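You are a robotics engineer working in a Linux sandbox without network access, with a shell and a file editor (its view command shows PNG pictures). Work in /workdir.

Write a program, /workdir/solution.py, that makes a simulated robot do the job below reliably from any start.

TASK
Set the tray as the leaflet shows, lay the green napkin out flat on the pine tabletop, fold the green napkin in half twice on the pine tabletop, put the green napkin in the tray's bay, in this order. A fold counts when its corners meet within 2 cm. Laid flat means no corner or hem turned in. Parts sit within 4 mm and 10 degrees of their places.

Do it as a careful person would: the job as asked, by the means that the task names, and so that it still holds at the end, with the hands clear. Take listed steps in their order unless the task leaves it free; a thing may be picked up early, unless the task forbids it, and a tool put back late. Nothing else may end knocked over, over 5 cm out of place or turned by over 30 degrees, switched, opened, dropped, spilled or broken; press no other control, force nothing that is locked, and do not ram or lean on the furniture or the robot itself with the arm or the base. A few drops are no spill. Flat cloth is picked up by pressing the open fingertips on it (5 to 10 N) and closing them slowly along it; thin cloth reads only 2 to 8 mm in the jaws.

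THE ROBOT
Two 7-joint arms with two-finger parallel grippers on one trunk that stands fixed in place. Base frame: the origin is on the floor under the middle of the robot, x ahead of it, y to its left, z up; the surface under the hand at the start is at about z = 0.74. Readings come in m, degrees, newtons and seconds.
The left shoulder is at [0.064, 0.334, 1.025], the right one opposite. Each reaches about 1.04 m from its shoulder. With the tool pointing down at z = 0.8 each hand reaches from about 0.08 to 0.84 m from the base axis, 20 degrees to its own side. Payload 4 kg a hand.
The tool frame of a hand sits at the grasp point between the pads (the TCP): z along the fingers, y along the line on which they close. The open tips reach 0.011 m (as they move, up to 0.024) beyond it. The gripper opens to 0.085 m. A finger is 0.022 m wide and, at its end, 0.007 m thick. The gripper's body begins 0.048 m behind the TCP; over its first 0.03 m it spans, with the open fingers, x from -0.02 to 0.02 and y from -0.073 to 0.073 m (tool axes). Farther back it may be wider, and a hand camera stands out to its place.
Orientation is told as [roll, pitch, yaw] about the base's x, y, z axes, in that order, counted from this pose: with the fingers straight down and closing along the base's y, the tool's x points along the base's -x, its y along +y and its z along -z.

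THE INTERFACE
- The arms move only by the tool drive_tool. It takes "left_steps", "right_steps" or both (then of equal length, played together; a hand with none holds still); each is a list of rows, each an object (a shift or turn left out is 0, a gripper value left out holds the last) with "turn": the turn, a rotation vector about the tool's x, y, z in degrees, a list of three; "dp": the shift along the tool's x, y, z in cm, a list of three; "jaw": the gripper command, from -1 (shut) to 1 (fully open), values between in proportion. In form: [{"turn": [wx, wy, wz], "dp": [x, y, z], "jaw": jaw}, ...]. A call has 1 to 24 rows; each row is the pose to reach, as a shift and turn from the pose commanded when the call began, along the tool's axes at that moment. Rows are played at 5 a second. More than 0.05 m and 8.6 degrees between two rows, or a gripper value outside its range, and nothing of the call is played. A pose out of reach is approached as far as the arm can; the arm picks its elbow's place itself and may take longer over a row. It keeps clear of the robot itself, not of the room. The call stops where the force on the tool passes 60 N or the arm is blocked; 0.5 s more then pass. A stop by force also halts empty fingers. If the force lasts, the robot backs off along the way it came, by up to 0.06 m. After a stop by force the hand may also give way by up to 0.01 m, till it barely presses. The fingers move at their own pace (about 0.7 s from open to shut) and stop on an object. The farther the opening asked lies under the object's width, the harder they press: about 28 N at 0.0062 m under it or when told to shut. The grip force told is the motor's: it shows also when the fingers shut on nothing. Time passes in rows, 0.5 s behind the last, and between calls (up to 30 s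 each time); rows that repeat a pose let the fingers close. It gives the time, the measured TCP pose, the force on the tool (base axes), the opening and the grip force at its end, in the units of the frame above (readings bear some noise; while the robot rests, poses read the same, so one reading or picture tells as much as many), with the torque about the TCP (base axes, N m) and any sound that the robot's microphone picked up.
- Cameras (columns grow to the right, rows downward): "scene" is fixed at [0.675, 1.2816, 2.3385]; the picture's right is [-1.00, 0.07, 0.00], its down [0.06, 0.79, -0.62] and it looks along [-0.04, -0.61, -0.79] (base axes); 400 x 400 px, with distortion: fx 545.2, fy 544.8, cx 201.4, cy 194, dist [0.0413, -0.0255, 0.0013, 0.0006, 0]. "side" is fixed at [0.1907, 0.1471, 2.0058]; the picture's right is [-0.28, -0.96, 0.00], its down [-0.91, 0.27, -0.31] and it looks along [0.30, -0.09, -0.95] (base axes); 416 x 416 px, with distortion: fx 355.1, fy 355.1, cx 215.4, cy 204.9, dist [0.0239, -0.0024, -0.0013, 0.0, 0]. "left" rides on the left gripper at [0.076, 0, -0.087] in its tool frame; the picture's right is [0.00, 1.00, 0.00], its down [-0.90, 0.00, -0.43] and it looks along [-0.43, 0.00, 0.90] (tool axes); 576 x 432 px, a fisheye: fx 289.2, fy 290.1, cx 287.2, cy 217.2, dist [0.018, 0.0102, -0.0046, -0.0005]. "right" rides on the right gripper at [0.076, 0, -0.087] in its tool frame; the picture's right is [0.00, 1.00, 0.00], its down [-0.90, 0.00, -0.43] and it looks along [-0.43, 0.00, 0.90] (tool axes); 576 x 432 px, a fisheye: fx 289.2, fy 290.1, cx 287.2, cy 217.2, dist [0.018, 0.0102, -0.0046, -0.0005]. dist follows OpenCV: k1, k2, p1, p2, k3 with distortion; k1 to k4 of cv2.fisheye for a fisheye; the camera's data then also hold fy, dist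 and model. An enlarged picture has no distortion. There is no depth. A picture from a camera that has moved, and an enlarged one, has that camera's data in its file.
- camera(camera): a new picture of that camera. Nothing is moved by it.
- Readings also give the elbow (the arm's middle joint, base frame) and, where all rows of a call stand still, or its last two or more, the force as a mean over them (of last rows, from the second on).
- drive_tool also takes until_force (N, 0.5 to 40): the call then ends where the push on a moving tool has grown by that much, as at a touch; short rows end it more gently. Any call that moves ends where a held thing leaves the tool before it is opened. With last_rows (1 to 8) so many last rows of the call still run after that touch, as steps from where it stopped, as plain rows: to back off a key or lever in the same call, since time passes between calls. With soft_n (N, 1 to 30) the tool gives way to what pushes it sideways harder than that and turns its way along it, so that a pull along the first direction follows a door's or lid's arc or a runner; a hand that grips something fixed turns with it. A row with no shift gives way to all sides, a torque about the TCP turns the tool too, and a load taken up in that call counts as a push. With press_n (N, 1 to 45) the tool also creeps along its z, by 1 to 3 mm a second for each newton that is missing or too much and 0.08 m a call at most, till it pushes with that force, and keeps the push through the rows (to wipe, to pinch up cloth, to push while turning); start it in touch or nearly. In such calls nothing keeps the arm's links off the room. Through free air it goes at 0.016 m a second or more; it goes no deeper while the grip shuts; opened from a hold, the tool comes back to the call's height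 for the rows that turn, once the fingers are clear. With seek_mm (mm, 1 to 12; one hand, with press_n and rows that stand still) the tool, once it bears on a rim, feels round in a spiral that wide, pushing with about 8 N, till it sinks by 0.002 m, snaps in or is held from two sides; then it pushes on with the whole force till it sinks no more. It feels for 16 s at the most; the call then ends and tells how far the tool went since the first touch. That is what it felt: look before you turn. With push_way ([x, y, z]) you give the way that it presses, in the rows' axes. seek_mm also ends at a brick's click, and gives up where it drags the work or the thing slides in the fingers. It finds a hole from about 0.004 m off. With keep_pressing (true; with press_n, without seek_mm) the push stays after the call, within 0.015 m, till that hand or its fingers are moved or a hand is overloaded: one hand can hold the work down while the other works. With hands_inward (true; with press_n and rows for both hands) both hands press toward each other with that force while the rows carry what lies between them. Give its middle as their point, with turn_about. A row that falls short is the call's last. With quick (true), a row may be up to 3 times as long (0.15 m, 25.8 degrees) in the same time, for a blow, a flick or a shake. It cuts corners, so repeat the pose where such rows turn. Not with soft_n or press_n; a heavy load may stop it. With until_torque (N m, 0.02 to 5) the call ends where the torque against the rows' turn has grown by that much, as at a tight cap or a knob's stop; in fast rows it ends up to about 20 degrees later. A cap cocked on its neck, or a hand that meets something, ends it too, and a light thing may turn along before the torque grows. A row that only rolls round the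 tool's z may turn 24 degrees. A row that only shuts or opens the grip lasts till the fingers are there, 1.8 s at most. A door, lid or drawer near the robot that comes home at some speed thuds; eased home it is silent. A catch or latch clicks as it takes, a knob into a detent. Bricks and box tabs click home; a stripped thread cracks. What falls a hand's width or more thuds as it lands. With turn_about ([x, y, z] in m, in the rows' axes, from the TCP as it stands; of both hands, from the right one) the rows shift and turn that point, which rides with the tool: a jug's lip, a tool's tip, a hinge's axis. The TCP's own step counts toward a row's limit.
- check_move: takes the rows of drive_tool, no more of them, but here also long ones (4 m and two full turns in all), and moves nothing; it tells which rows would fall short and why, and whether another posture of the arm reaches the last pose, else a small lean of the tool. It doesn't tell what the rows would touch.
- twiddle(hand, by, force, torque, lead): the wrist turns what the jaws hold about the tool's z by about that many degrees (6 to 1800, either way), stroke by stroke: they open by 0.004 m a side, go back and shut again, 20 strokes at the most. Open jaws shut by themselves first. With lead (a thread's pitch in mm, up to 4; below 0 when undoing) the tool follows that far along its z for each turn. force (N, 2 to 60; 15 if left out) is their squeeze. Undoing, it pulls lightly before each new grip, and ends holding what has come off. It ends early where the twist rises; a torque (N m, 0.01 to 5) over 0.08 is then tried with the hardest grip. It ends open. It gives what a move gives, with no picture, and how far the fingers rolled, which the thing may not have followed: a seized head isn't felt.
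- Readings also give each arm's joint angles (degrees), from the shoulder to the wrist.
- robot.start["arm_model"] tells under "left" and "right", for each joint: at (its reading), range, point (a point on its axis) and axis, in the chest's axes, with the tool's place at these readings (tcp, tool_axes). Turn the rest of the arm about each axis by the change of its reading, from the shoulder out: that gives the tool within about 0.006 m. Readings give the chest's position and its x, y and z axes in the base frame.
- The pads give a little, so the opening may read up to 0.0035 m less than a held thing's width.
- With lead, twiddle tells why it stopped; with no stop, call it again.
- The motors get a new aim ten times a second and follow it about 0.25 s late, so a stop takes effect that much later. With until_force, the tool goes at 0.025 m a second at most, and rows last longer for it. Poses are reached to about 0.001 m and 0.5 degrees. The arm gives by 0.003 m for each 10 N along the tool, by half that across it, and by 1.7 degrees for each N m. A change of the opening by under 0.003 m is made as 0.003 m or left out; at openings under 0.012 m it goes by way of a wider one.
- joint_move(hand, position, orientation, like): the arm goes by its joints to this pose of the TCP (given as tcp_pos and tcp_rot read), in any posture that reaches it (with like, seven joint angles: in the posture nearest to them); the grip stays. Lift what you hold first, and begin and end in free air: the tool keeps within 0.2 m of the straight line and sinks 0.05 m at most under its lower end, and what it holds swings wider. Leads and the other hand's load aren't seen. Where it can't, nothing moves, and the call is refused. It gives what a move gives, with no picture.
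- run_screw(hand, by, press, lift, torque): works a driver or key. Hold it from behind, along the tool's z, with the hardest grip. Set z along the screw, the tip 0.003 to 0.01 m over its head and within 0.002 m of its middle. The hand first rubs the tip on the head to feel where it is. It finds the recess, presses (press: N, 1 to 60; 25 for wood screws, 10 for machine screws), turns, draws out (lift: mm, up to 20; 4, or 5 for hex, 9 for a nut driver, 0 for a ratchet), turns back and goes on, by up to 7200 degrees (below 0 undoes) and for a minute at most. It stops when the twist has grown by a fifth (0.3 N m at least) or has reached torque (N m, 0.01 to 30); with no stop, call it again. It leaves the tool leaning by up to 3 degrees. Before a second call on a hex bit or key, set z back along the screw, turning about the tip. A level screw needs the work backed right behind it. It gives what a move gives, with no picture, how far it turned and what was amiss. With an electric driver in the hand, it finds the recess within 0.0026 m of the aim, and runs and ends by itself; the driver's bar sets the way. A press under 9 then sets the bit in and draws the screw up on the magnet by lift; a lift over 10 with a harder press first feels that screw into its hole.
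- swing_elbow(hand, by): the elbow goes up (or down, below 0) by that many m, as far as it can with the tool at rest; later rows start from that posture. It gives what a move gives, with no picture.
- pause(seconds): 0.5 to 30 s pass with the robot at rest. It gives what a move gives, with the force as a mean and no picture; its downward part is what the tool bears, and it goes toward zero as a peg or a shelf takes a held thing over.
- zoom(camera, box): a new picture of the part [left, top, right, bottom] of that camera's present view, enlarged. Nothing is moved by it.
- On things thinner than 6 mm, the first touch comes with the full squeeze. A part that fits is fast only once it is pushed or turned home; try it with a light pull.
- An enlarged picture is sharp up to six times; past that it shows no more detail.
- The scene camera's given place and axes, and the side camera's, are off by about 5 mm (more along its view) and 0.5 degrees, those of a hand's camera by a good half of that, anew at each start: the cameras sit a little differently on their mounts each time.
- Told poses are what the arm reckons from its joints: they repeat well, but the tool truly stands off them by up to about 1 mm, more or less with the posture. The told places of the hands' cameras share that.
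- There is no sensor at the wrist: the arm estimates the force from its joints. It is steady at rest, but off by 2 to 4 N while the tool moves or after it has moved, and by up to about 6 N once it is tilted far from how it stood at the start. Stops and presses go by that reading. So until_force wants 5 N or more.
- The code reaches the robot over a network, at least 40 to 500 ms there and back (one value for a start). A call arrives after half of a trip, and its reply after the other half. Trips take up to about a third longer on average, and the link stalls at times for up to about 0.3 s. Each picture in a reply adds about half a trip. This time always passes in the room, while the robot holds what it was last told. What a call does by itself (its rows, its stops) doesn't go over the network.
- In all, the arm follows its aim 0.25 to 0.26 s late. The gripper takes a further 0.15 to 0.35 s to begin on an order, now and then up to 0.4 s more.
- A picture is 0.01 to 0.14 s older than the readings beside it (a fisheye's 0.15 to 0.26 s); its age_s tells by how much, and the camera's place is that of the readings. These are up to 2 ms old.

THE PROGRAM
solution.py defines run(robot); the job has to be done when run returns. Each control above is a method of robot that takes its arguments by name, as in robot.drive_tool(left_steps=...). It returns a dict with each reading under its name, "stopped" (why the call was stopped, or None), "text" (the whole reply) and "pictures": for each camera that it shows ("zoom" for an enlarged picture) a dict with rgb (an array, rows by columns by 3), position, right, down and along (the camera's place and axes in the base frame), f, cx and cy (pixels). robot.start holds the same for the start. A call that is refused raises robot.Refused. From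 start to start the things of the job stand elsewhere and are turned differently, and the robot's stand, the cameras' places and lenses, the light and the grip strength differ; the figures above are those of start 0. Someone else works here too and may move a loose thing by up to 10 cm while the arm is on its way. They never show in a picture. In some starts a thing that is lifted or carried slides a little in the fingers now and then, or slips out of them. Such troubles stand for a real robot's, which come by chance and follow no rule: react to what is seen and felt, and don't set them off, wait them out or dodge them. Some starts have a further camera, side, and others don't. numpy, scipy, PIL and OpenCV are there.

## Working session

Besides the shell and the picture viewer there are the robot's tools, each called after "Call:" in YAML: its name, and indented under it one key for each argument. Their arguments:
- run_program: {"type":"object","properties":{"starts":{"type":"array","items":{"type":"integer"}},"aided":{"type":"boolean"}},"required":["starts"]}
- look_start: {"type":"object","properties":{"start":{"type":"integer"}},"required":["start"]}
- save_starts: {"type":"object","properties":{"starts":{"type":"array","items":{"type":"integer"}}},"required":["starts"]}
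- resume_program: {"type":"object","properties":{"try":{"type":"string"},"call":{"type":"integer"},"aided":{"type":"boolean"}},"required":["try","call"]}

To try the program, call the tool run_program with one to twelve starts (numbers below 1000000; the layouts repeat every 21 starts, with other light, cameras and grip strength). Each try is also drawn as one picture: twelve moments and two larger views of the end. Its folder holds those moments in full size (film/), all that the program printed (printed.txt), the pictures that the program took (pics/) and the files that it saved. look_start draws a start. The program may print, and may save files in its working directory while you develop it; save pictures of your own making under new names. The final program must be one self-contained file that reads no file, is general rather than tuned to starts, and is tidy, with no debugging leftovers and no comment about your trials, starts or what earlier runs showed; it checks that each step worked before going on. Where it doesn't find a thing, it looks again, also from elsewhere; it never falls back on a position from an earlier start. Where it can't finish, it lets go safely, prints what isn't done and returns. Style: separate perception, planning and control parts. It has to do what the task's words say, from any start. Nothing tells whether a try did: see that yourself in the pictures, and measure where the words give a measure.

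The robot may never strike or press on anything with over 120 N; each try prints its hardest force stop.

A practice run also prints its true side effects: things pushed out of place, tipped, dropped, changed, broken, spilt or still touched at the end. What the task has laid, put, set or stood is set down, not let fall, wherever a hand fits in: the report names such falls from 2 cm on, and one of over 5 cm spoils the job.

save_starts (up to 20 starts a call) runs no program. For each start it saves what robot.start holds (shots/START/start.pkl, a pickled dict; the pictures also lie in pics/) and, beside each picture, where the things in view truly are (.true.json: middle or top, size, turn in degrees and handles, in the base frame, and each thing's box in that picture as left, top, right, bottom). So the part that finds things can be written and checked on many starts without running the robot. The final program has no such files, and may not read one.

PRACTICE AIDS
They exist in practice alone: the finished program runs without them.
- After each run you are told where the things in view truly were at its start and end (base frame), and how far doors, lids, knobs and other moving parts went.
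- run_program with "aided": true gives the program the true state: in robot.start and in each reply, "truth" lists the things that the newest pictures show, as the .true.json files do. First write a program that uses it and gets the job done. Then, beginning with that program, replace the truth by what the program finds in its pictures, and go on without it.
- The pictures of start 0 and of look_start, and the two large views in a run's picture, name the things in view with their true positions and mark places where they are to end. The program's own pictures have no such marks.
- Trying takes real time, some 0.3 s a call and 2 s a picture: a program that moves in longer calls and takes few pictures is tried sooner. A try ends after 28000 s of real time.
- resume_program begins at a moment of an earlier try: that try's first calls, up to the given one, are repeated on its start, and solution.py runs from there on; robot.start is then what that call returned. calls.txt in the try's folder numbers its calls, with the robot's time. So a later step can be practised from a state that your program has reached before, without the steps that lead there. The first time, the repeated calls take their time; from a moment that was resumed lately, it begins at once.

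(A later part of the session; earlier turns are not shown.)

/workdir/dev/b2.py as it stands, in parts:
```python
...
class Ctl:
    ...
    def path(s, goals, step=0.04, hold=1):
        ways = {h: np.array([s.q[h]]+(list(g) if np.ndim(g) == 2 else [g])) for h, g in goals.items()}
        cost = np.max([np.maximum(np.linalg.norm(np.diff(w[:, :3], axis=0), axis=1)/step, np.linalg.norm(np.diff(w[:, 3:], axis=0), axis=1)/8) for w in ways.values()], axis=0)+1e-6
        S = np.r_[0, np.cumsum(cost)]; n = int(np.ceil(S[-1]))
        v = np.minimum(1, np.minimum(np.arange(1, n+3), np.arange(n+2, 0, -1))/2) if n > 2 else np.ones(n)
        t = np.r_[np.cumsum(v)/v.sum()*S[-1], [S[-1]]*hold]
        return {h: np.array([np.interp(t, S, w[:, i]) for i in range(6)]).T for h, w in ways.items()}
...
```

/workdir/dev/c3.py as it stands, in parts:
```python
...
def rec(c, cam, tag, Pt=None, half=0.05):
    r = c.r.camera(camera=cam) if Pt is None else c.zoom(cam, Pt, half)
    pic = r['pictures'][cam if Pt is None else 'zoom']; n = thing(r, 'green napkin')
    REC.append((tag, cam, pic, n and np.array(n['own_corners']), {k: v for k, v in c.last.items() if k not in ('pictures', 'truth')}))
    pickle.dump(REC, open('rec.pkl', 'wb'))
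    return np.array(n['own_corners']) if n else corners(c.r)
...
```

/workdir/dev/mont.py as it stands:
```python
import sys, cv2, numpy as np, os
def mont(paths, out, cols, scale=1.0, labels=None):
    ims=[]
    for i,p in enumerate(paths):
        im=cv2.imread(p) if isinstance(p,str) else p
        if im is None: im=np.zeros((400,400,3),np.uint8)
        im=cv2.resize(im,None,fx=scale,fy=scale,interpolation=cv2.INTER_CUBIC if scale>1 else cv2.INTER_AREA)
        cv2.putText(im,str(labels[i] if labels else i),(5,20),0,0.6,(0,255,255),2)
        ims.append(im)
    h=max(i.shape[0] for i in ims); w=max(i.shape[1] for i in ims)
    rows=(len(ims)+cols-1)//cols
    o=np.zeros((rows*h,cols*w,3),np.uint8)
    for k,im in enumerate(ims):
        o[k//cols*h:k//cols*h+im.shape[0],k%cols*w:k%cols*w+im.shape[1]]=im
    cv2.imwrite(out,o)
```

Call:
run_program:
  starts: [12,23,29,31,35,42,50,54,63,77]
  aided: true

```text
start 12: the program ran to its end; ended at 181 s after 90 calls; force stops 0; side effects: none; picture: runs/025_start12/film.png
truly, at the start (base frame, m): copper cup middle [0.52, -0.454, 0.76], turned -143.0 degrees; copper cup middle [0.72, -0.371, 0.76], turned -10.0 degrees; salt shaker middle [0.535, -0.534, 0.769], turned 126.0 degrees; pepper shaker middle [0.333, -0.546, 0.769], turned -28.0 degrees; mini white pumpkin middle [0.335, -0.467, 0.76], turned 98.0 degrees; mini orange pumpkin middle [0.428, -0.431, 0.761], turned -106.0 degrees; thanks card middle [0.657, -0.466, 0.776], turned -91.0 degrees; votive candle middle [0.443, -0.577, 0.774], turned 81.0 degrees; votive candle middle [0.351, -0.399, 0.774], turned 75.0 degrees; green napkin middle [0.473, 0.18, 0.74], its own corners [[0.313, 0.381, 0.741], [0.277, 0.029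, 0.741], [0.625, -0.012, 0.741], [0.661, 0.339, 0.741]], 100% lying open; pine tabletop top [0.59, -0.05, 0.74], turned -90.0 degrees; tray's bay top [0.434, -0.22, 0.748], turned -90.0 degrees; card block middle [0.657, -0.466, 0.748], turned -91.0 degrees; guest tray middle [0.495, -0.22, 0.753], turned -90.0 degrees
truly, at the end (base frame, m): copper cup middle [0.52, -0.454, 0.76], turned -143.0 degrees; copper cup middle [0.72, -0.371, 0.76], turned -10.0 degrees; salt shaker middle [0.535, -0.534, 0.769], turned 126.0 degrees; pepper shaker middle [0.333, -0.546, 0.769], turned -28.0 degrees; mini white pumpkin middle [0.335, -0.467, 0.76], turned 98.0 degrees; mini orange pumpkin middle [0.428, -0.431, 0.761], turned -106.0 degrees; thanks card middle [0.657, -0.466, 0.776], turned -91.0 degrees; votive candle middle [0.443, -0.577, 0.774], turned 81.0 degrees; votive candle middle [0.351, -0.399, 0.774], turned 75.0 degrees; green napkin middle [0.41, -0.22, 0.755], its own corners [[0.35, -0.141, 0.772], [0.343, -0.148, 0.767], [0.354, -0.135, 0.757], [0.355, -0.153, 0.769]], 24% lying open; pine tabletop top [0.59, -0.05, 0.74], turned -90.0 degrees; tray's bay top [0.434, -0.22, 0.748], turned -90.0 degrees; guest tray middle [0.495, -0.22, 0.753], turned -90.0 degrees; tray leaflet middle [0.799, -0.1, 0.873], turned -90.0 degrees; card block middle [0.657, -0.466, 0.748], turned -91.0 degrees

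start 23: the program ran to its end; ended at 35 s after 9 calls; force stops 0; side effects: none; picture: runs/025_start23/film.png
truly, at the start (base frame, m): copper cup middle [0.647, -0.184, 0.76], turned 45.0 degrees; copper cup middle [0.679, -0.368, 0.76], turned 62.0 degrees; salt shaker middle [0.57, -0.277, 0.769], turned -19.0 degrees; pepper shaker middle [0.683, -0.275, 0.769], turned 87.0 degrees; mini white pumpkin middle [0.494, -0.308, 0.76], turned -145.0 degrees; mini orange pumpkin middle [0.513, -0.183, 0.761], turned -105.0 degrees; thanks card middle [0.868, -0.248, 0.776], turned -101.0 degrees; votive candle middle [0.728, -0.221, 0.774], turned -90.0 degrees; votive candle middle [0.491, -0.39, 0.774], turned -114.0 degrees; green napkin middle [0.645, 0.318, 0.74], its own corners [[0.477, 0.512, 0.741], [0.455, 0.16, 0.741], [0.805, 0.132, 0.741], [0.827, 0.484, 0.741]], 100% lying open; pine tabletop top [0.74, 0.15, 0.74], turned -90.0 degrees; tray's bay top [0.584, -0.02, 0.748], turned -90.0 degrees; guest tray middle [0.645, -0.02, 0.753], turned -90.0 degrees
truly, at the end (base frame, m): copper cup middle [0.647, -0.184, 0.76], turned 45.0 degrees; copper cup middle [0.679, -0.368, 0.76], turned 62.0 degrees; salt shaker middle [0.57, -0.277, 0.769], turned -19.0 degrees; pepper shaker middle [0.683, -0.275, 0.769], turned 87.0 degrees; mini white pumpkin middle [0.494, -0.308, 0.76], turned -145.0 degrees; mini orange pumpkin middle [0.513, -0.183, 0.761], turned -105.0 degrees; thanks card middle [0.868, -0.248, 0.776], turned -101.0 degrees; votive candle middle [0.728, -0.221, 0.774], turned -90.0 degrees; votive candle middle [0.491, -0.39, 0.774], turned -114.0 degrees; green napkin middle [0.637, 0.362, 0.741],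 its own corners [[0.463, 0.54, 0.741], [0.463, 0.189, 0.741], [0.802, 0.187, 0.741], [0.802, 0.541, 0.741]], 99% lying open; pine tabletop top [0.74, 0.15, 0.74], turned -90.0 degrees; tray's bay top [0.584, -0.02, 0.748], turned -90.0 degrees; guest tray middle [0.645, -0.02, 0.753], turned -90.0 degrees; tray leaflet middle [0.949, 0.1, 0.873], turned -90.0 degrees

start 29: the program ran to its end; ended at 176 s after 90 calls; force stops 0; side effects: none; picture: runs/025_start29/film.png
truly, at the start (base frame, m): copper cup middle [0.455, -0.464, 0.76], turned 3.0 degrees; copper cup middle [0.443, -0.585, 0.76], turned 118.0 degrees; salt shaker middle [0.392, -0.513, 0.769], turned -170.0 degrees; pepper shaker middle [0.395, -0.379, 0.769], turned 76.0 degrees; mini white pumpkin middle [0.674, -0.585, 0.76], turned -112.0 degrees; mini orange pumpkin middle [0.477, -0.396, 0.761], turned -92.0 degrees; thanks card middle [0.758, -0.47, 0.776], turned -112.0 degrees; votive candle middle [0.84, -0.533, 0.774], turned 131.0 degrees; votive candle middle [0.58, -0.418, 0.774], turned -136.0 degrees; green napkin middle [0.551, 0.112, 0.74], its own corners [[0.465, 0.354, 0.741], [0.347, 0.034, 0.695], [0.631, -0.105, 0.763], [0.778, 0.198, 0.741]], 100% lying open; pine tabletop top [0.69, -0.05, 0.74], turned -90.0 degrees; tray's bay top [0.534, -0.22, 0.748], turned -90.0 degrees; card block middle [0.758, -0.47, 0.748], turned -112.0 degrees; guest tray middle [0.595, -0.22, 0.753], turned -90.0 degrees
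truly, at the end (base frame, m): copper cup middle [0.455, -0.464, 0.76], turned 3.0 degrees; copper cup middle [0.443, -0.585, 0.76], turned 118.0 degrees; salt shaker middle [0.392, -0.513, 0.769], turned -170.0 degrees; pepper shaker middle [0.395, -0.379, 0.769], turned 76.0 degrees; mini white pumpkin middle [0.674, -0.585, 0.76], turned -112.0 degrees; mini orange pumpkin middle [0.477, -0.396, 0.761], turned -92.0 degrees; thanks card middle [0.758, -0.47, 0.776], turned -112.0 degrees; votive candle middle [0.84, -0.533, 0.774], turned 131.0 degrees; votive candle middle [0.58, -0.418, 0.774], turned -136.0 degrees; green napkin middle [0.522, -0.221, 0.752], its own corners [[0.438, -0.145, 0.756], [0.439, -0.146, 0.754], [0.437, -0.144, 0.749], [0.442, -0.153, 0.755]], 26% lying open; pine tabletop top [0.69, -0.05, 0.74], turned -90.0 degrees; tray's bay top [0.534, -0.22, 0.748], turned -90.0 degrees; guest tray middle [0.595, -0.22, 0.753], turned -90.0 degrees; tray leaflet middle [0.893, -0.151, 0.873], turned -90.0 degrees; card block middle [0.758, -0.47, 0.748], turned -112.0 degrees

start 31: the program ran to its end; ended at 174 s after 89 calls; force stops 0; side effects: none; picture: runs/025_start31/film.png
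truly, at the start (base frame, m): copper cup middle [0.397, -0.331, 0.76], turned 167.0 degrees; copper cup middle [0.792, -0.293, 0.76], turned 160.0 degrees; salt shaker middle [0.331, -0.376, 0.769], turned 50.0 degrees; pepper shaker middle [0.354, -0.221, 0.769], turned -115.0 degrees; mini white pumpkin middle [0.669, -0.36, 0.76], turned -26.0 degrees; mini orange pumpkin middle [0.487, -0.212, 0.761], turned -82.0 degrees; thanks card middle [0.693, -0.256, 0.776], turned -82.0 degrees; votive candle middle [0.567, -0.215, 0.774], turned -94.0 degrees; votive candle middle [0.424, -0.267, 0.774], turned -180.0 degrees; green napkin middle [0.455, 0.393, 0.74], its own corners [[0.33, 0.617, 0.741], [0.246, 0.276, 0.719], [0.573, 0.177, 0.741], [0.666, 0.518, 0.741]], 100% lying open; pine tabletop top [0.59, 0.15, 0.74], turned -90.0 degrees; tray's bay top [0.434, -0.02, 0.748], turned -90.0 degrees; guest tray middle [0.495, -0.02, 0.753], turned -90.0 degrees; tray leaflet middle [0.793, 0.101, 0.873], turned -91.0 degrees; card block middle [0.693, -0.256, 0.748], turned -82.0 degrees
truly, at the end (base frame, m): copper cup middle [0.397, -0.331, 0.76], turned 167.0 degrees; copper cup middle [0.792, -0.293, 0.76], turned 160.0 degrees; salt shaker middle [0.331, -0.376, 0.769], turned 50.0 degrees; pepper shaker middle [0.354, -0.221, 0.769], turned -115.0 degrees; mini white pumpkin middle [0.669, -0.36, 0.76], turned -26.0 degrees; mini orange pumpkin middle [0.487, -0.212, 0.761], turned -82.0 degrees; thanks card middle [0.693, -0.256, 0.776], turned -82.0 degrees; votive candle middle [0.567, -0.215, 0.774], turned -94.0 degrees; votive candle middle [0.424, -0.267, 0.774], turned -180.0 degrees; green napkin middle [0.402, -0.027, 0.755], its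 own corners [[0.34, 0.057, 0.768], [0.333, 0.041, 0.765], [0.345, 0.055, 0.752], [0.342, 0.04, 0.765]], 24% lying open; pine tabletop top [0.59, 0.15, 0.74], turned -90.0 degrees; tray's bay top [0.434, -0.02, 0.748], turned -90.0 degrees; guest tray middle [0.495, -0.02, 0.753], turned -90.0 degrees; tray leaflet middle [0.793, 0.101, 0.873], turned -91.0 degrees; card block middle [0.693, -0.256, 0.748], turned -82.0 degrees

start 35: the program ran to its end; ended at 186 s after 93 calls; force stops 0; side effects: none; picture: runs/025_start35/film.png
truly, at the start (base frame, m): copper cup middle [0.823, -0.339, 0.76], turned 17.0 degrees; copper cup middle [0.668, -0.323, 0.76], turned -154.0 degrees; salt shaker middle [0.458, -0.374, 0.769], turned 165.0 degrees; pepper shaker middle [0.538, -0.406, 0.769], turned 18.0 degrees; mini white pumpkin middle [0.583, -0.314, 0.76], turned -145.0 degrees; mini orange pumpkin middle [0.517, -0.301, 0.761], turned -81.0 degrees; thanks card middle [0.749, -0.302, 0.776], turned -96.0 degrees; votive candle middle [0.462, -0.507, 0.774], turned 23.0 degrees; votive candle middle [0.672, -0.415, 0.774], turned 179.0 degrees; green napkin middle [0.616, 0.219, 0.74], its own corners [[0.488, 0.442, 0.741], [0.399, 0.1, 0.741], [0.737, 0.006, 0.741], [0.826, 0.347, 0.741]], 100% lying open; pine tabletop top [0.69, 0.05, 0.74], turned -90.0 degrees; tray's bay top [0.534, -0.12, 0.748], turned -90.0 degrees; guest tray middle [0.595, -0.12, 0.753], turned -90.0 degrees
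truly, at the end (base frame, m): copper cup middle [0.823, -0.339, 0.76], turned 17.0 degrees; copper cup middle [0.668, -0.323, 0.76], turned -154.0 degrees; salt shaker middle [0.458, -0.374, 0.769], turned 165.0 degrees; pepper shaker middle [0.538, -0.406, 0.769], turned 18.0 degrees; mini white pumpkin middle [0.583, -0.314, 0.76], turned -145.0 degrees; mini orange pumpkin middle [0.517, -0.301, 0.761], turned -81.0 degrees; thanks card middle [0.749, -0.302, 0.776], turned -96.0 degrees; votive candle middle [0.462, -0.507, 0.774], turned 23.0 degrees; votive candle middle [0.672, -0.415, 0.774], turned 179.0 degrees; green napkin middle [0.506, -0.132, 0.755], its own corners [[0.438, -0.044, 0.755], [0.43, -0.059, 0.751], [0.429, -0.046, 0.75], [0.442, -0.063, 0.761]], 24% lying open; pine tabletop top [0.69, 0.05, 0.74], turned -90.0 degrees; tray's bay top [0.534, -0.12, 0.748], turned -90.0 degrees; guest tray middle [0.595, -0.12, 0.753], turned -90.0 degrees; card block middle [0.749, -0.302, 0.748], turned -96.0 degrees; tray leaflet middle [0.893, -0.025, 0.873], turned -91.0 degrees

start 42: the program ran to its end; ended at 198 s after 90 calls; force stops 0; side effects: none; picture: runs/025_start42/film.png
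truly, at the start (base frame, m): copper cup middle [0.554, -0.364, 0.76], turned -65.0 degrees; copper cup middle [0.787, -0.336, 0.76], turned 67.0 degrees; salt shaker middle [0.378, -0.365, 0.769], turned -26.0 degrees; pepper shaker middle [0.375, -0.511, 0.769], turned -60.0 degrees; mini white pumpkin middle [0.466, -0.447, 0.76], turned -93.0 degrees; mini orange pumpkin middle [0.437, -0.367, 0.761], turned -81.0 degrees; thanks card middle [0.695, -0.387, 0.776], turned -85.0 degrees; votive candle middle [0.483, -0.529, 0.774], turned 29.0 degrees; votive candle middle [0.536, -0.445, 0.774], turned 42.0 degrees; green napkin middle [0.523, 0.171, 0.74], its own corners [[0.335, 0.346, 0.741], [0.351, -0.007, 0.741], [0.702, 0.003, 0.741], [0.686, 0.355, 0.741]], 100% lying open; pine tabletop top [0.64, 0.0, 0.74], turned -90.0 degrees; tray's bay top [0.484, -0.17, 0.748], turned -90.0 degrees; guest tray middle [0.545, -0.17, 0.753], turned -90.0 degrees; card block middle [0.695, -0.387, 0.748], turned -85.0 degrees; tray leaflet middle [0.849, -0.05, 0.873], turned -90.0 degrees
truly, at the end (base frame, m): copper cup middle [0.554, -0.364, 0.76], turned -65.0 degrees; copper cup middle [0.787, -0.336, 0.76], turned 67.0 degrees; salt shaker middle [0.378, -0.365, 0.769], turned -26.0 degrees; pepper shaker middle [0.375, -0.511, 0.769], turned -60.0 degrees; mini white pumpkin middle [0.466, -0.447, 0.76], turned -93.0 degrees; mini orange pumpkin middle [0.437, -0.367, 0.761], turned -81.0 degrees; thanks card middle [0.695, -0.387, 0.776], turned -85.0 degrees; votive candle middle [0.483, -0.529, 0.774], turned 29.0 degrees; votive candle middle [0.536, -0.445, 0.774], turned 42.0 degrees; green napkin middle [0.468, -0.184, 0.758], its own corners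 [[0.377, -0.237, 0.758], [0.387, -0.23, 0.757], [0.376, -0.238, 0.749], [0.383, -0.233, 0.76]], 23% lying open; pine tabletop top [0.64, 0.0, 0.74], turned -90.0 degrees; tray's bay top [0.484, -0.17, 0.748], turned -90.0 degrees; guest tray middle [0.545, -0.17, 0.753], turned -90.0 degrees; card block middle [0.695, -0.387, 0.748], turned -85.0 degrees; tray leaflet middle [0.849, -0.05, 0.873], turned -90.0 degrees

start 50: the program ran to its end; ended at 185 s after 90 calls; force stops 0; side effects: none; picture: runs/025_start50/film.png
truly, at the start (base frame, m): copper cup middle [0.455, -0.464, 0.76], turned 3.0 degrees; copper cup middle [0.443, -0.585, 0.76], turned 118.0 degrees; salt shaker middle [0.392, -0.513, 0.769], turned -170.0 degrees; pepper shaker middle [0.395, -0.379, 0.769], turned 76.0 degrees; mini white pumpkin middle [0.674, -0.585, 0.76], turned -112.0 degrees; mini orange pumpkin middle [0.477, -0.396, 0.761], turned -92.0 degrees; thanks card middle [0.758, -0.47, 0.776], turned -112.0 degrees; votive candle middle [0.84, -0.533, 0.774], turned 131.0 degrees; votive candle middle [0.58, -0.418, 0.774], turned -136.0 degrees; green napkin middle [0.551, 0.112, 0.74], its own corners [[0.465, 0.354, 0.741], [0.347, 0.034, 0.695], [0.631, -0.105, 0.763], [0.778, 0.198, 0.741]], 100% lying open; pine tabletop top [0.69, -0.05, 0.74], turned -90.0 degrees; tray's bay top [0.534, -0.22, 0.748], turned -90.0 degrees
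truly, at the end (base frame, m): copper cup middle [0.455, -0.464, 0.76], turned 3.0 degrees; copper cup middle [0.443, -0.585, 0.76], turned 118.0 degrees; salt shaker middle [0.392, -0.513, 0.769], turned -170.0 degrees; pepper shaker middle [0.395, -0.379, 0.769], turned 76.0 degrees; mini white pumpkin middle [0.674, -0.585, 0.76], turned -112.0 degrees; mini orange pumpkin middle [0.477, -0.396, 0.761], turned -92.0 degrees; thanks card middle [0.758, -0.47, 0.776], turned -112.0 degrees; votive candle middle [0.84, -0.533, 0.774], turned 131.0 degrees; votive candle middle [0.58, -0.418, 0.774], turned -136.0 degrees; green napkin middle [0.515, -0.217, 0.758], its own corners [[0.441, -0.285, 0.785], [0.443, -0.27, 0.779], [0.449, -0.283, 0.748], [0.446, -0.267, 0.781]], 24% lying open; pine tabletop top [0.69, -0.05, 0.74], turned -90.0 degrees; tray's bay top [0.534, -0.22, 0.748], turned -90.0 degrees; guest tray middle [0.595, -0.22, 0.753], turned -90.0 degrees; tray leaflet middle [0.893, -0.151, 0.873], turned -90.0 degrees; card block middle [0.758, -0.47, 0.748], turned -112.0 degrees

start 54: the program ran to its end; ended at 218 s after 91 calls; force stops 0; side effects: none; picture: runs/025_start54/film.png
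truly, at the start (base frame, m): copper cup middle [0.52, -0.454, 0.76], turned -143.0 degrees; copper cup middle [0.72, -0.371, 0.76], turned -10.0 degrees; salt shaker middle [0.535, -0.534, 0.769], turned 126.0 degrees; pepper shaker middle [0.333, -0.546, 0.769], turned -28.0 degrees; mini white pumpkin middle [0.335, -0.467, 0.76], turned 98.0 degrees; mini orange pumpkin middle [0.428, -0.431, 0.761], turned -106.0 degrees; thanks card middle [0.657, -0.466, 0.776], turned -90.0 degrees; votive candle middle [0.443, -0.577, 0.774], turned 81.0 degrees; votive candle middle [0.351, -0.399, 0.774], turned 75.0 degrees; green napkin middle [0.473, 0.181, 0.74], its own corners [[0.312, 0.381, 0.741], [0.277, 0.03, 0.741], [0.625, -0.012, 0.741], [0.661, 0.339, 0.741]], 100% lying open; pine tabletop top [0.59, -0.05, 0.74], turned -90.0 degrees; tray's bay top [0.434, -0.22, 0.748], turned -90.0 degrees; card block middle [0.657, -0.466, 0.748], turned -90.0 degrees; guest tray middle [0.495, -0.22, 0.753], turned -90.0 degrees
truly, at the end (base frame, m): copper cup middle [0.52, -0.454, 0.76], turned -143.0 degrees; copper cup middle [0.72, -0.371, 0.76], turned -10.0 degrees; salt shaker middle [0.535, -0.534, 0.769], turned 126.0 degrees; pepper shaker middle [0.333, -0.546, 0.769], turned -28.0 degrees; mini white pumpkin middle [0.335, -0.467, 0.76], turned 98.0 degrees; mini orange pumpkin middle [0.428, -0.431, 0.761], turned -106.0 degrees; thanks card middle [0.657, -0.466, 0.776], turned -90.0 degrees; votive candle middle [0.443, -0.577, 0.774], turned 81.0 degrees; votive candle middle [0.351, -0.399, 0.774], turned 75.0 degrees; green napkin middle [0.42, -0.233, 0.76], its own corners [[0.346, -0.3, 0.775], [0.351, -0.292, 0.769], [0.347, -0.303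, 0.749], [0.356, -0.295, 0.769]], 22% lying open; pine tabletop top [0.59, -0.05, 0.74], turned -90.0 degrees; tray's bay top [0.434, -0.22, 0.748], turned -90.0 degrees; guest tray middle [0.495, -0.22, 0.753], turned -90.0 degrees; tray leaflet middle [0.799, -0.1, 0.873], turned -90.0 degrees; card block middle [0.657, -0.466, 0.748], turned -90.0 degrees

start 63: the program ran to its end; ended at 195 s after 90 calls; force stops 0; side effects: none; picture: runs/025_start63/film.png
truly, at the start (base frame, m): copper cup middle [0.554, -0.364, 0.76], turned -65.0 degrees; copper cup middle [0.787, -0.336, 0.76], turned 67.0 degrees; salt shaker middle [0.378, -0.365, 0.769], turned -26.0 degrees; pepper shaker middle [0.375, -0.511, 0.769], turned -60.0 degrees; mini white pumpkin middle [0.466, -0.447, 0.76], turned -93.0 degrees; mini orange pumpkin middle [0.437, -0.367, 0.761], turned -81.0 degrees; thanks card middle [0.695, -0.387, 0.776], turned -85.0 degrees; votive candle middle [0.483, -0.529, 0.774], turned 29.0 degrees; votive candle middle [0.536, -0.445, 0.774], turned 42.0 degrees; green napkin middle [0.523, 0.171, 0.74], its own corners [[0.335, 0.346, 0.741], [0.351, -0.007, 0.741], [0.702, 0.003, 0.741], [0.686, 0.355, 0.741]], 100% lying open; pine tabletop top [0.64, 0.0, 0.74], turned -90.0 degrees; tray's bay top [0.484, -0.17, 0.748], turned -90.0 degrees; guest tray middle [0.545, -0.17, 0.753], turned -90.0 degrees; card block middle [0.695, -0.387, 0.748], turned -85.0 degrees; tray leaflet middle [0.849, -0.05, 0.873], turned -90.0 degrees
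truly, at the end (base frame, m): copper cup middle [0.554, -0.364, 0.76], turned -65.0 degrees; copper cup middle [0.787, -0.336, 0.76], turned 67.0 degrees; salt shaker middle [0.378, -0.365, 0.769], turned -26.0 degrees; pepper shaker middle [0.375, -0.511, 0.769], turned -60.0 degrees; mini white pumpkin middle [0.466, -0.447, 0.76], turned -93.0 degrees; mini orange pumpkin middle [0.437, -0.367, 0.761], turned -81.0 degrees; thanks card middle [0.695, -0.387, 0.776], turned -85.0 degrees; votive candle middle [0.483, -0.529, 0.774], turned 29.0 degrees; votive candle middle [0.536, -0.445, 0.774], turned 42.0 degrees; green napkin middle [0.468, -0.169, 0.756], its own corners [[0.398, -0.249, 0.785], [0.401, -0.235, 0.776], [0.401, -0.232, 0.749], [0.405, -0.245, 0.781]], 24% lying open; pine tabletop top [0.64, 0.0, 0.74], turned -90.0 degrees; tray's bay top [0.484, -0.17, 0.748], turned -90.0 degrees; guest tray middle [0.545, -0.17, 0.753], turned -90.0 degrees; card block middle [0.695, -0.387, 0.748], turned -85.0 degrees; tray leaflet middle [0.849, -0.05, 0.873], turned -90.0 degrees

start 77: the program ran to its end; ended at 183 s after 92 calls; force stops 0; side effects: none; picture: runs/025_start77/film.png
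truly, at the start (base frame, m): copper cup middle [0.823, -0.339, 0.76], turned 17.0 degrees; copper cup middle [0.668, -0.323, 0.76], turned -154.0 degrees; salt shaker middle [0.458, -0.374, 0.769], turned 165.0 degrees; pepper shaker middle [0.538, -0.406, 0.769], turned 18.0 degrees; mini white pumpkin middle [0.584, -0.314, 0.76], turned -145.0 degrees; mini orange pumpkin middle [0.518, -0.301, 0.761], turned -81.0 degrees; thanks card middle [0.749, -0.302, 0.776], turned -96.0 degrees; votive candle middle [0.462, -0.507, 0.774], turned 23.0 degrees; votive candle middle [0.673, -0.414, 0.774], turned 179.0 degrees; green napkin middle [0.616, 0.22, 0.74], its own corners [[0.488, 0.442, 0.741], [0.399, 0.1, 0.741], [0.737, 0.006, 0.741], [0.826, 0.348, 0.741]], 100% lying open; pine tabletop top [0.69, 0.05, 0.74], turned -90.0 degrees; tray's bay top [0.534, -0.12, 0.748], turned -90.0 degrees; card block middle [0.749, -0.302, 0.748], turned -96.0 degrees; guest tray middle [0.595, -0.12, 0.753], turned -90.0 degrees
truly, at the end (base frame, m): copper cup middle [0.823, -0.339, 0.76], turned 17.0 degrees; copper cup middle [0.668, -0.323, 0.76], turned -154.0 degrees; salt shaker middle [0.458, -0.374, 0.769], turned 165.0 degrees; pepper shaker middle [0.538, -0.406, 0.769], turned 18.0 degrees; mini white pumpkin middle [0.584, -0.314, 0.76], turned -145.0 degrees; mini orange pumpkin middle [0.518, -0.301, 0.761], turned -81.0 degrees; thanks card middle [0.749, -0.302, 0.776], turned -96.0 degrees; votive candle middle [0.462, -0.507, 0.774], turned 23.0 degrees; votive candle middle [0.673, -0.414, 0.774], turned 179.0 degrees; green napkin middle [0.517, -0.12, 0.758], its own corners [[0.453, -0.186, 0.792], [0.457, -0.188, 0.788], [0.458, -0.19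, 0.749], [0.463, -0.182, 0.785]], 23% lying open; pine tabletop top [0.69, 0.05, 0.74], turned -90.0 degrees; tray's bay top [0.534, -0.12, 0.748], turned -90.0 degrees; guest tray middle [0.595, -0.12, 0.753], turned -90.0 degrees; card block middle [0.749, -0.302, 0.748], turned -96.0 degrees; tray leaflet middle [0.893, -0.025, 0.873], turned -91.0 degrees
```

```bash
cd /workdir; for d in runs/025_*; do grep -v -E "^(grab|reset|edge |near)" $d/log.txt | cut -c1-330; done
```

```text
start 12 xe 0.28 56 0.005
shift [14, -12] [5, 15] low [[2, -3], [0, -1]] ERR1 [0, 0, 0] [9, -15, -7]
twisted [[34, 173, 0], [371, 153, 7], [387, 161, 0], [34, 172, 0]]
down [[-15, -11, 774], [-15, -15, 775]] free [[216, 176, 13], [207, 172, 7], [228, 180, 0], [210, 171, 10]] shift [13, -5] [7, -10] low [[0, -1], [0, 0]] ERR2 24
edge3 90 [[-32, 170, 4], [-28, 160, 1], [-32, 181, -9], [-28, 162, 3]] 24
hang3 26 [(0.0033, 32.9), (0.0027, 32.7)] [[51, 42, 29, 82, -62, 58, -86], [3, 33, 31, 99, -49, 78, -42]]
END [[-84, 79, 19], [-91, 72, 14], [-80, 85, 4], [-79, 67, 16]] 22 0.778
start 23 xe 0.43000000000000005 50 0.003
short right [  0.63    0.241   0.813 -90.435  -0.344 -20.098] [  0.627   0.241   0.791 -90.318  -0.206 -19.899] 0.735  [39.7, 84.6, 25.0, 1.4, -40.4, 81.4, -128.8]
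RuntimeError: short
start 29 xe 0.38 50 0.003
shift [17, -12] [6, 11] low [[-1, -1], [2, -2]] ERR1 [-6, 2, 0] [10, -13, -7]
twisted [[32, 123, 0], [369, 107, 7], [382, 117, 0], [31, 116, 0]]
down [[-15, -6, 775], [-16, -10, 772]] free [[219, 125, 12], [213, 113, 6], [226, 124, 0], [214, 117, 10]] shift [14, 2] [9, -7] low [[1, 0], [1, 0]] ERR2 18
edge3 90 [[-36, 124, 2], [-24, 117, 1], [-31, 130, -10], [-27, 119, 3]] 18
hang3 26 [(0.0033, 29.7), (0.0033, 29.9)] [[40, 52, 25, 59, -57, 66, -94], [-25, 44, -21, 75, -21, 70, -72]]
END [[-96, 75, 3], [-95, 74, 1], [-97, 76, -4], [-92, 67, 2]] 12 0.774
start 31 xe 0.28 56 0.003
shift [10, -5] [6, 17] low [[1, 0], [1, 0]] ERR1 [3, -2, 0] [9, -19, -7]
twisted [[31, 170, 0], [364, 150, 7], [386, 156, 0], [32, 173, 0]]
down [[-15, -15, 778], [-15, -13, 777]] free [[223, 176, 12], [206, 175, 7], [230, 183, 0], [210, 181, 11]] shift [20, -7] [7, -2] low [[1, 1], [1, 1]] ERR2 26
edge3 90 [[-29, 174, 4], [-27, 158, 1], [-31, 182, -9], [-34, 161, 3]] 26
hang3 29 [(0.0032, 21.2), (0.0036, 21.3)] [[44, 36, 47, 100, -66, 72, -59], [24, 31, 24, 101, -55, 63, -61]]
END [[-94, 77, 15], [-101, 61, 12], [-89, 75, -1], [-92, 60, 12]] 23 0.775
start 35 xe 0.38 50 0.003
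shift [8, -1] [28, 17] low [[-1, 0], [6, 2]] ERR1 [0, -9, -1] [-5, -20, -3]
twisted [[25, 122, 1], [366, 114, 3], [387, 106, 0], [35, 121, 0]]
down [[-14, -15, 768], [-15, -6, 770]] free [[236, 126, 5], [224, 132, 2], [246, 122, 0], [224, 123, 4]] shift [26, -5] [14, -8] low [[12, 2], [10, 1]] ERR2 24
edge3 90 [[-29, 126, 0], [-34, 114, -5], [-24, 137, -5], [-26, 113, 1]] 25
hang3 25 [(0.0027, 43.1), (0.004, 10.0)] [[31, 46, 21, 71, -55, 65, -83], [-15, 42, -21, 79, -24, 63, -79]]
END [[-96, 76, 2], [-104, 61, -2], [-105, 74, -3], [-92, 57, 8]] 24 0.778
start 42 xe 0.33000000000000007 50 0.005
shift [16, -13] [4, 14] low [[2, -2], [1, -1]] ERR1 [-3, 0, 0] [12, -16, -7]
twisted [[35, 150, 0], [373, 126, 7], [389, 138, 0], [36, 147, 0]]
down [[-15, -7, 777], [-15, -11, 776]] free [[225, 151, 12], [213, 140, 6], [230, 153, 0], [218, 144, 12]] shift [17, -1] [10, -8] low [[0, -1], [0, 0]] ERR2 22
edge3 180 [[-35, -14, 2], [-23, -3, 1], [-26, -15, -25], [-27, -9, 5]] 31
hang3 52 [(0.0023, 41.2), (0.0027, 40.8)] [[42, 43, 27, 78, -60, 62, -84], [0, 36, 16, 89, -45, 73, -56]]
END [[-107, -67, 5], [-97, -60, 4], [-108, -68, -4], [-101, -63, 7]] 16 0.778
start 50 xe 0.38 50 0.005
shift [17, -15] [8, 12] low [[0, 0], [0, 0]] ERR1 [-7, 2, -4] [8, -12, -8]
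twisted [[34, 129, 4], [371, 110, 8], [383, 118, 0], [33, 122, 0]]
down [[-10, -1, 771], [-11, -11, 770]] free [[232, 115, 14], [226, 106, 7], [237, 114, 0], [230, 104, 9]] shift [18, -3] [16, -14] low [[4, -2], [3, -3]] ERR2 15
edge3 180 [[-36, -40, 1], [-29, -30, -2], [-29, -38, -22], [-31, -28, -1]] 24
hang3 48 [(0.0028, 41.6), (0.0028, 41.2)] [[39, 52, 23, 59, -56, 65, -94], [-25, 44, -20, 75, -22, 70, -72]]
END [[-93, -65, 32], [-91, -50, 26], [-85, -63, -5], [-88, -47, 28]] 38 0.785
start 54 xe 0.28 56 0.005
shift [16, -12] [6, 15] low [[2, -1], [0, 0]] ERR1 [-3, 1, 0] [9, -15, -7]
twisted [[34, 173, 0], [371, 154, 7], [387, 162, 0], [33, 169, 0]]
down [[-15, -11, 776], [-16, -17, 774]] free [[217, 175, 14], [206, 170, 6], [226, 178, 0], [211, 167, 9]] shift [15, -4] [9, -12] low [[0, 0], [0, 0]] ERR2 22
edge3 180 [[-33, 10, 7], [-22, 17, 3], [-27, 9, -25], [-25, 18, 4]] 33
hang3 45 [(0.0023, 41.8), (0.0029, 41.8)] [[58, 45, 43, 82, -71, 64, -83], [1, 33, 28, 98, -48, 77, -44]]
END [[-88, -80, 22], [-83, -72, 16], [-87, -83, -4], [-78, -75, 16]] 26 0.783
start 63 xe 0.33000000000000007 50 0.003
shift [16, -12] [3, 9] low [[1, -3], [1, -2]] ERR1 [-5, 1, 0] [14, -14, -7]
twisted [[29, 145, 0], [366, 121, 7], [381, 134, 0], [28, 139, 0]]
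down [[-15, -6, 776], [-16, -12, 775]] free [[223, 144, 14], [214, 135, 7], [228, 150, 0], [222, 135, 10]] shift [15, -2] [14, -11] low [[0, 1], [-1, 2]] ERR2 22
edge3 180 [[-36, -12, 1], [-25, -2, -1], [-28, -16, -22], [-31, -5, 0]] 25
hang3 48 [(0.0025, 31.9), (0.0029, 32.1)] [[41, 44, 26, 77, -60, 62, -84], [0, 36, 16, 90, -46, 73, -55]]
END [[-86, -79, 32], [-83, -65, 23], [-83, -62, -4], [-79, -75, 28]] 40 0.788
start 77 xe 0.38 50 0.003
shift [15, -6] [7, 16] low [[-1, 0], [1, 1]] ERR1 [-6, -4, -1] [10, -19, -7]
twisted [[28, 124, 1], [365, 109, 7], [385, 117, 0], [32, 118, 0]]
down [[-14, -5, 778], [-15, -11, 774]] free [[233, 120, 10], [218, 115, 6], [237, 125, 0], [225, 113, 8]] shift [20, -5] [12, -12] low [[1, 0], [1, 0]] ERR2 22
edge3 180 [[-38, -36, 4], [-23, -31, 2], [-27, -40, -25], [-28, -30, 4]] 31
hang3 51 [(0.002, 35.4), (0.0026, 35.0)] [[32, 46, 23, 72, -57, 66, -82], [-16, 42, -22, 79, -23, 62, -79]]
END [[-81, -66, 39], [-77, -68, 35], [-76, -70, -4], [-71, -62, 32]] 43 0.792
```

```bash
cd /workdir
cat > dev/recs.py <<'E'
import pickle,sys,glob,cv2,numpy as np
sys.path.insert(0,'/workdir/dev')
from mont import mont
def load(d): return pickle.load(open(d+'/rec.pkl','rb'))
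if __name__=='__main__':
    # recs.py dirglob tags(comma; tag[:cam]) cols size
    ims=[];lab=[]
    for d in sorted(sum([glob.glob('/workdir/runs/'+g) for g in sys.argv[1].split(',')],[])):
        R=load(d)
        for t in sys.argv[2].split(','):
            for tag,cam,pic,C,st in R:
                if t in (tag,tag+':'+cam[0]):
                    im=pic['rgb'][:,:,::-1]; s=int(sys.argv[4])/im.shape[1]
                    ims.append(cv2.resize(im,None,fx=s,fy=s,interpolation=cv2.INTER_AREA if s<1 else cv2.INTER_CUBIC)); lab.append(d.split('start')[-1]+' '+tag+' '+cam[0])
    mont(ims,'/workdir/dev/a.png',int(sys.argv[3]),labels=lab)
E
python3 dev/recs.py '025_start42,025_start29' near1,down1,free1,fold1,twist1 4 480
```

```text
(no output)
```

View /workdir/dev/a.png

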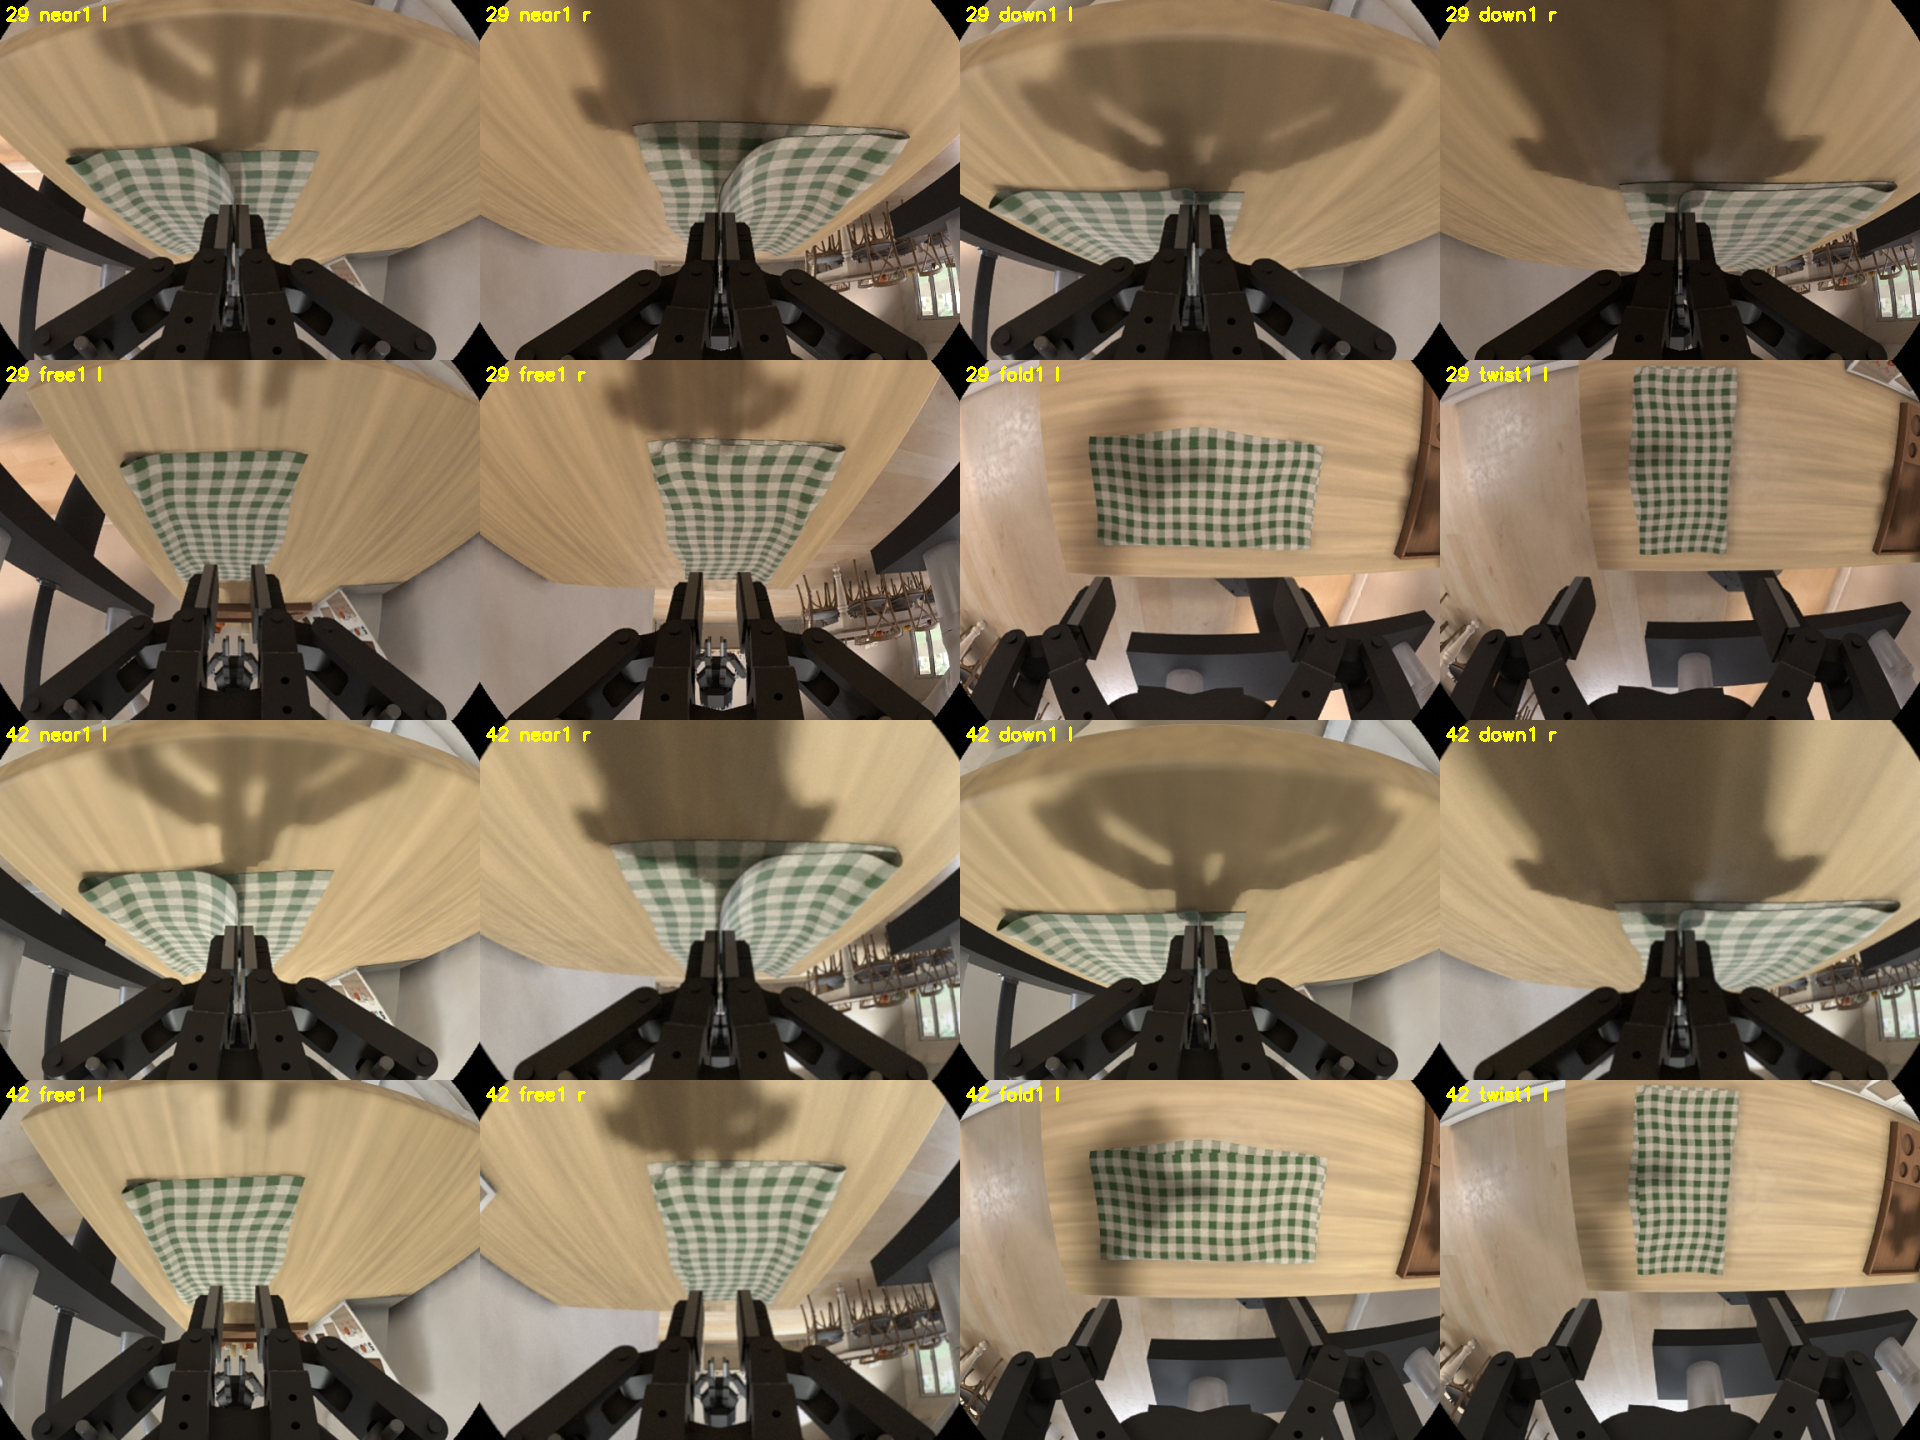

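```bash
cd /workdir && python3 - <<'E'
import sys,glob,cv2,numpy as np; sys.path.insert(0,'dev')
from recs import *
ims=[];lab=[]
for d in sorted(glob.glob('runs/025_*')):
    R=load(d); o=[]
    if len(R)<8: continue
    for tag,cam,pic,C,st in R:
        if tag in('near1','down1','free1') and cam=='right':
            if tag=='down1': tl,tr=np.array(st['left_tcp_pos']),np.array(st['right_tcp_pos']); F=(st['left_force'],st['right_force'])
            o.append(C)
            if d[-2:] in('42','35','31'): ims.append(cv2.resize(pic['rgb'][60:300,130:370,::-1],None,fx=2,fy=2,interpolation=cv2.INTER_CUBIC)); lab.append(d[-2:]+tag)
    mm=lambda a:np.round(a*1000).astype(int).tolist()
    print(d[-2:],'down L',mm(o[1][0]-tl),'R',mm(o[1][1]-tr),'free L',mm(o[2][0]-tl),'R',mm(o[2][1]-tr),F, 'tcp dist',mm(tl-tr))
mont(ims,'dev/a.png',3,labels=lab)
E
```

```text
12 down L [0, -3, -4] R [0, 11, -16] free L [29, -6, -31] R [18, 9, -25] ([0.6, -3.9, 0.7], [-0.6, 3.6, 0.5]) tcp dist [1, 351, -1]
29 down L [-1, 0, -2] R [-1, 8, -15] free L [32, -6, -30] R [20, 4, -27] ([0.0, -1.6, -0.8], [-0.6, 3.9, 1.5]) tcp dist [8, 345, -4]
31 down L [-1, -1, -4] R [0, 9, -17] free L [25, 3, -32] R [20, 11, -25] ([-1.4, 0.6, -1.5], [-1.1, 3.0, 1.6]) tcp dist [5, 346, 0]
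35 down L [0, -1, -5] R [-1, 12, 5] free L [25, 5, -31] R [38, 12, -30] ([1.9, -0.7, -1.6], [-1.1, 1.2, 1.6]) tcp dist [-6, 347, -1]
42 down L [0, 0, -5] R [0, 8, -11] free L [29, -5, -31] R [20, 7, -25] ([-0.3, -3.8, -0.6], [0.0, 5.6, -0.5]) tcp dist [9, 349, -1]
50 down L [0, -1, -5] R [0, 5, -10] free L [32, -6, -28] R [22, 5, -24] ([0.2, -5.1, 2.4], [-1.4, 9.1, 2.5]) tcp dist [3, 347, 0]
54 down L [1, -3, -4] R [0, 10, -13] free L [31, -4, -32] R [20, 8, -25] ([-0.4, -5.2, 0.2], [-0.7, 4.6, 0.3]) tcp dist [1, 349, -1]
63 down L [0, 3, -2] R [-1, 9, -12] free L [31, -5, -31] R [18, 3, -25] ([-1.1, -3.6, 1.9], [0.1, 4.7, -2.0]) tcp dist [5, 346, 0]
77 down L [0, -2, 2] R [-1, 8, -14] free L [30, 2, -30] R [22, 10, -26] ([-1.2, -5.7, -2.1], [2.0, 0.8, 2.5]) tcp dist [-1, 346, -1]
```

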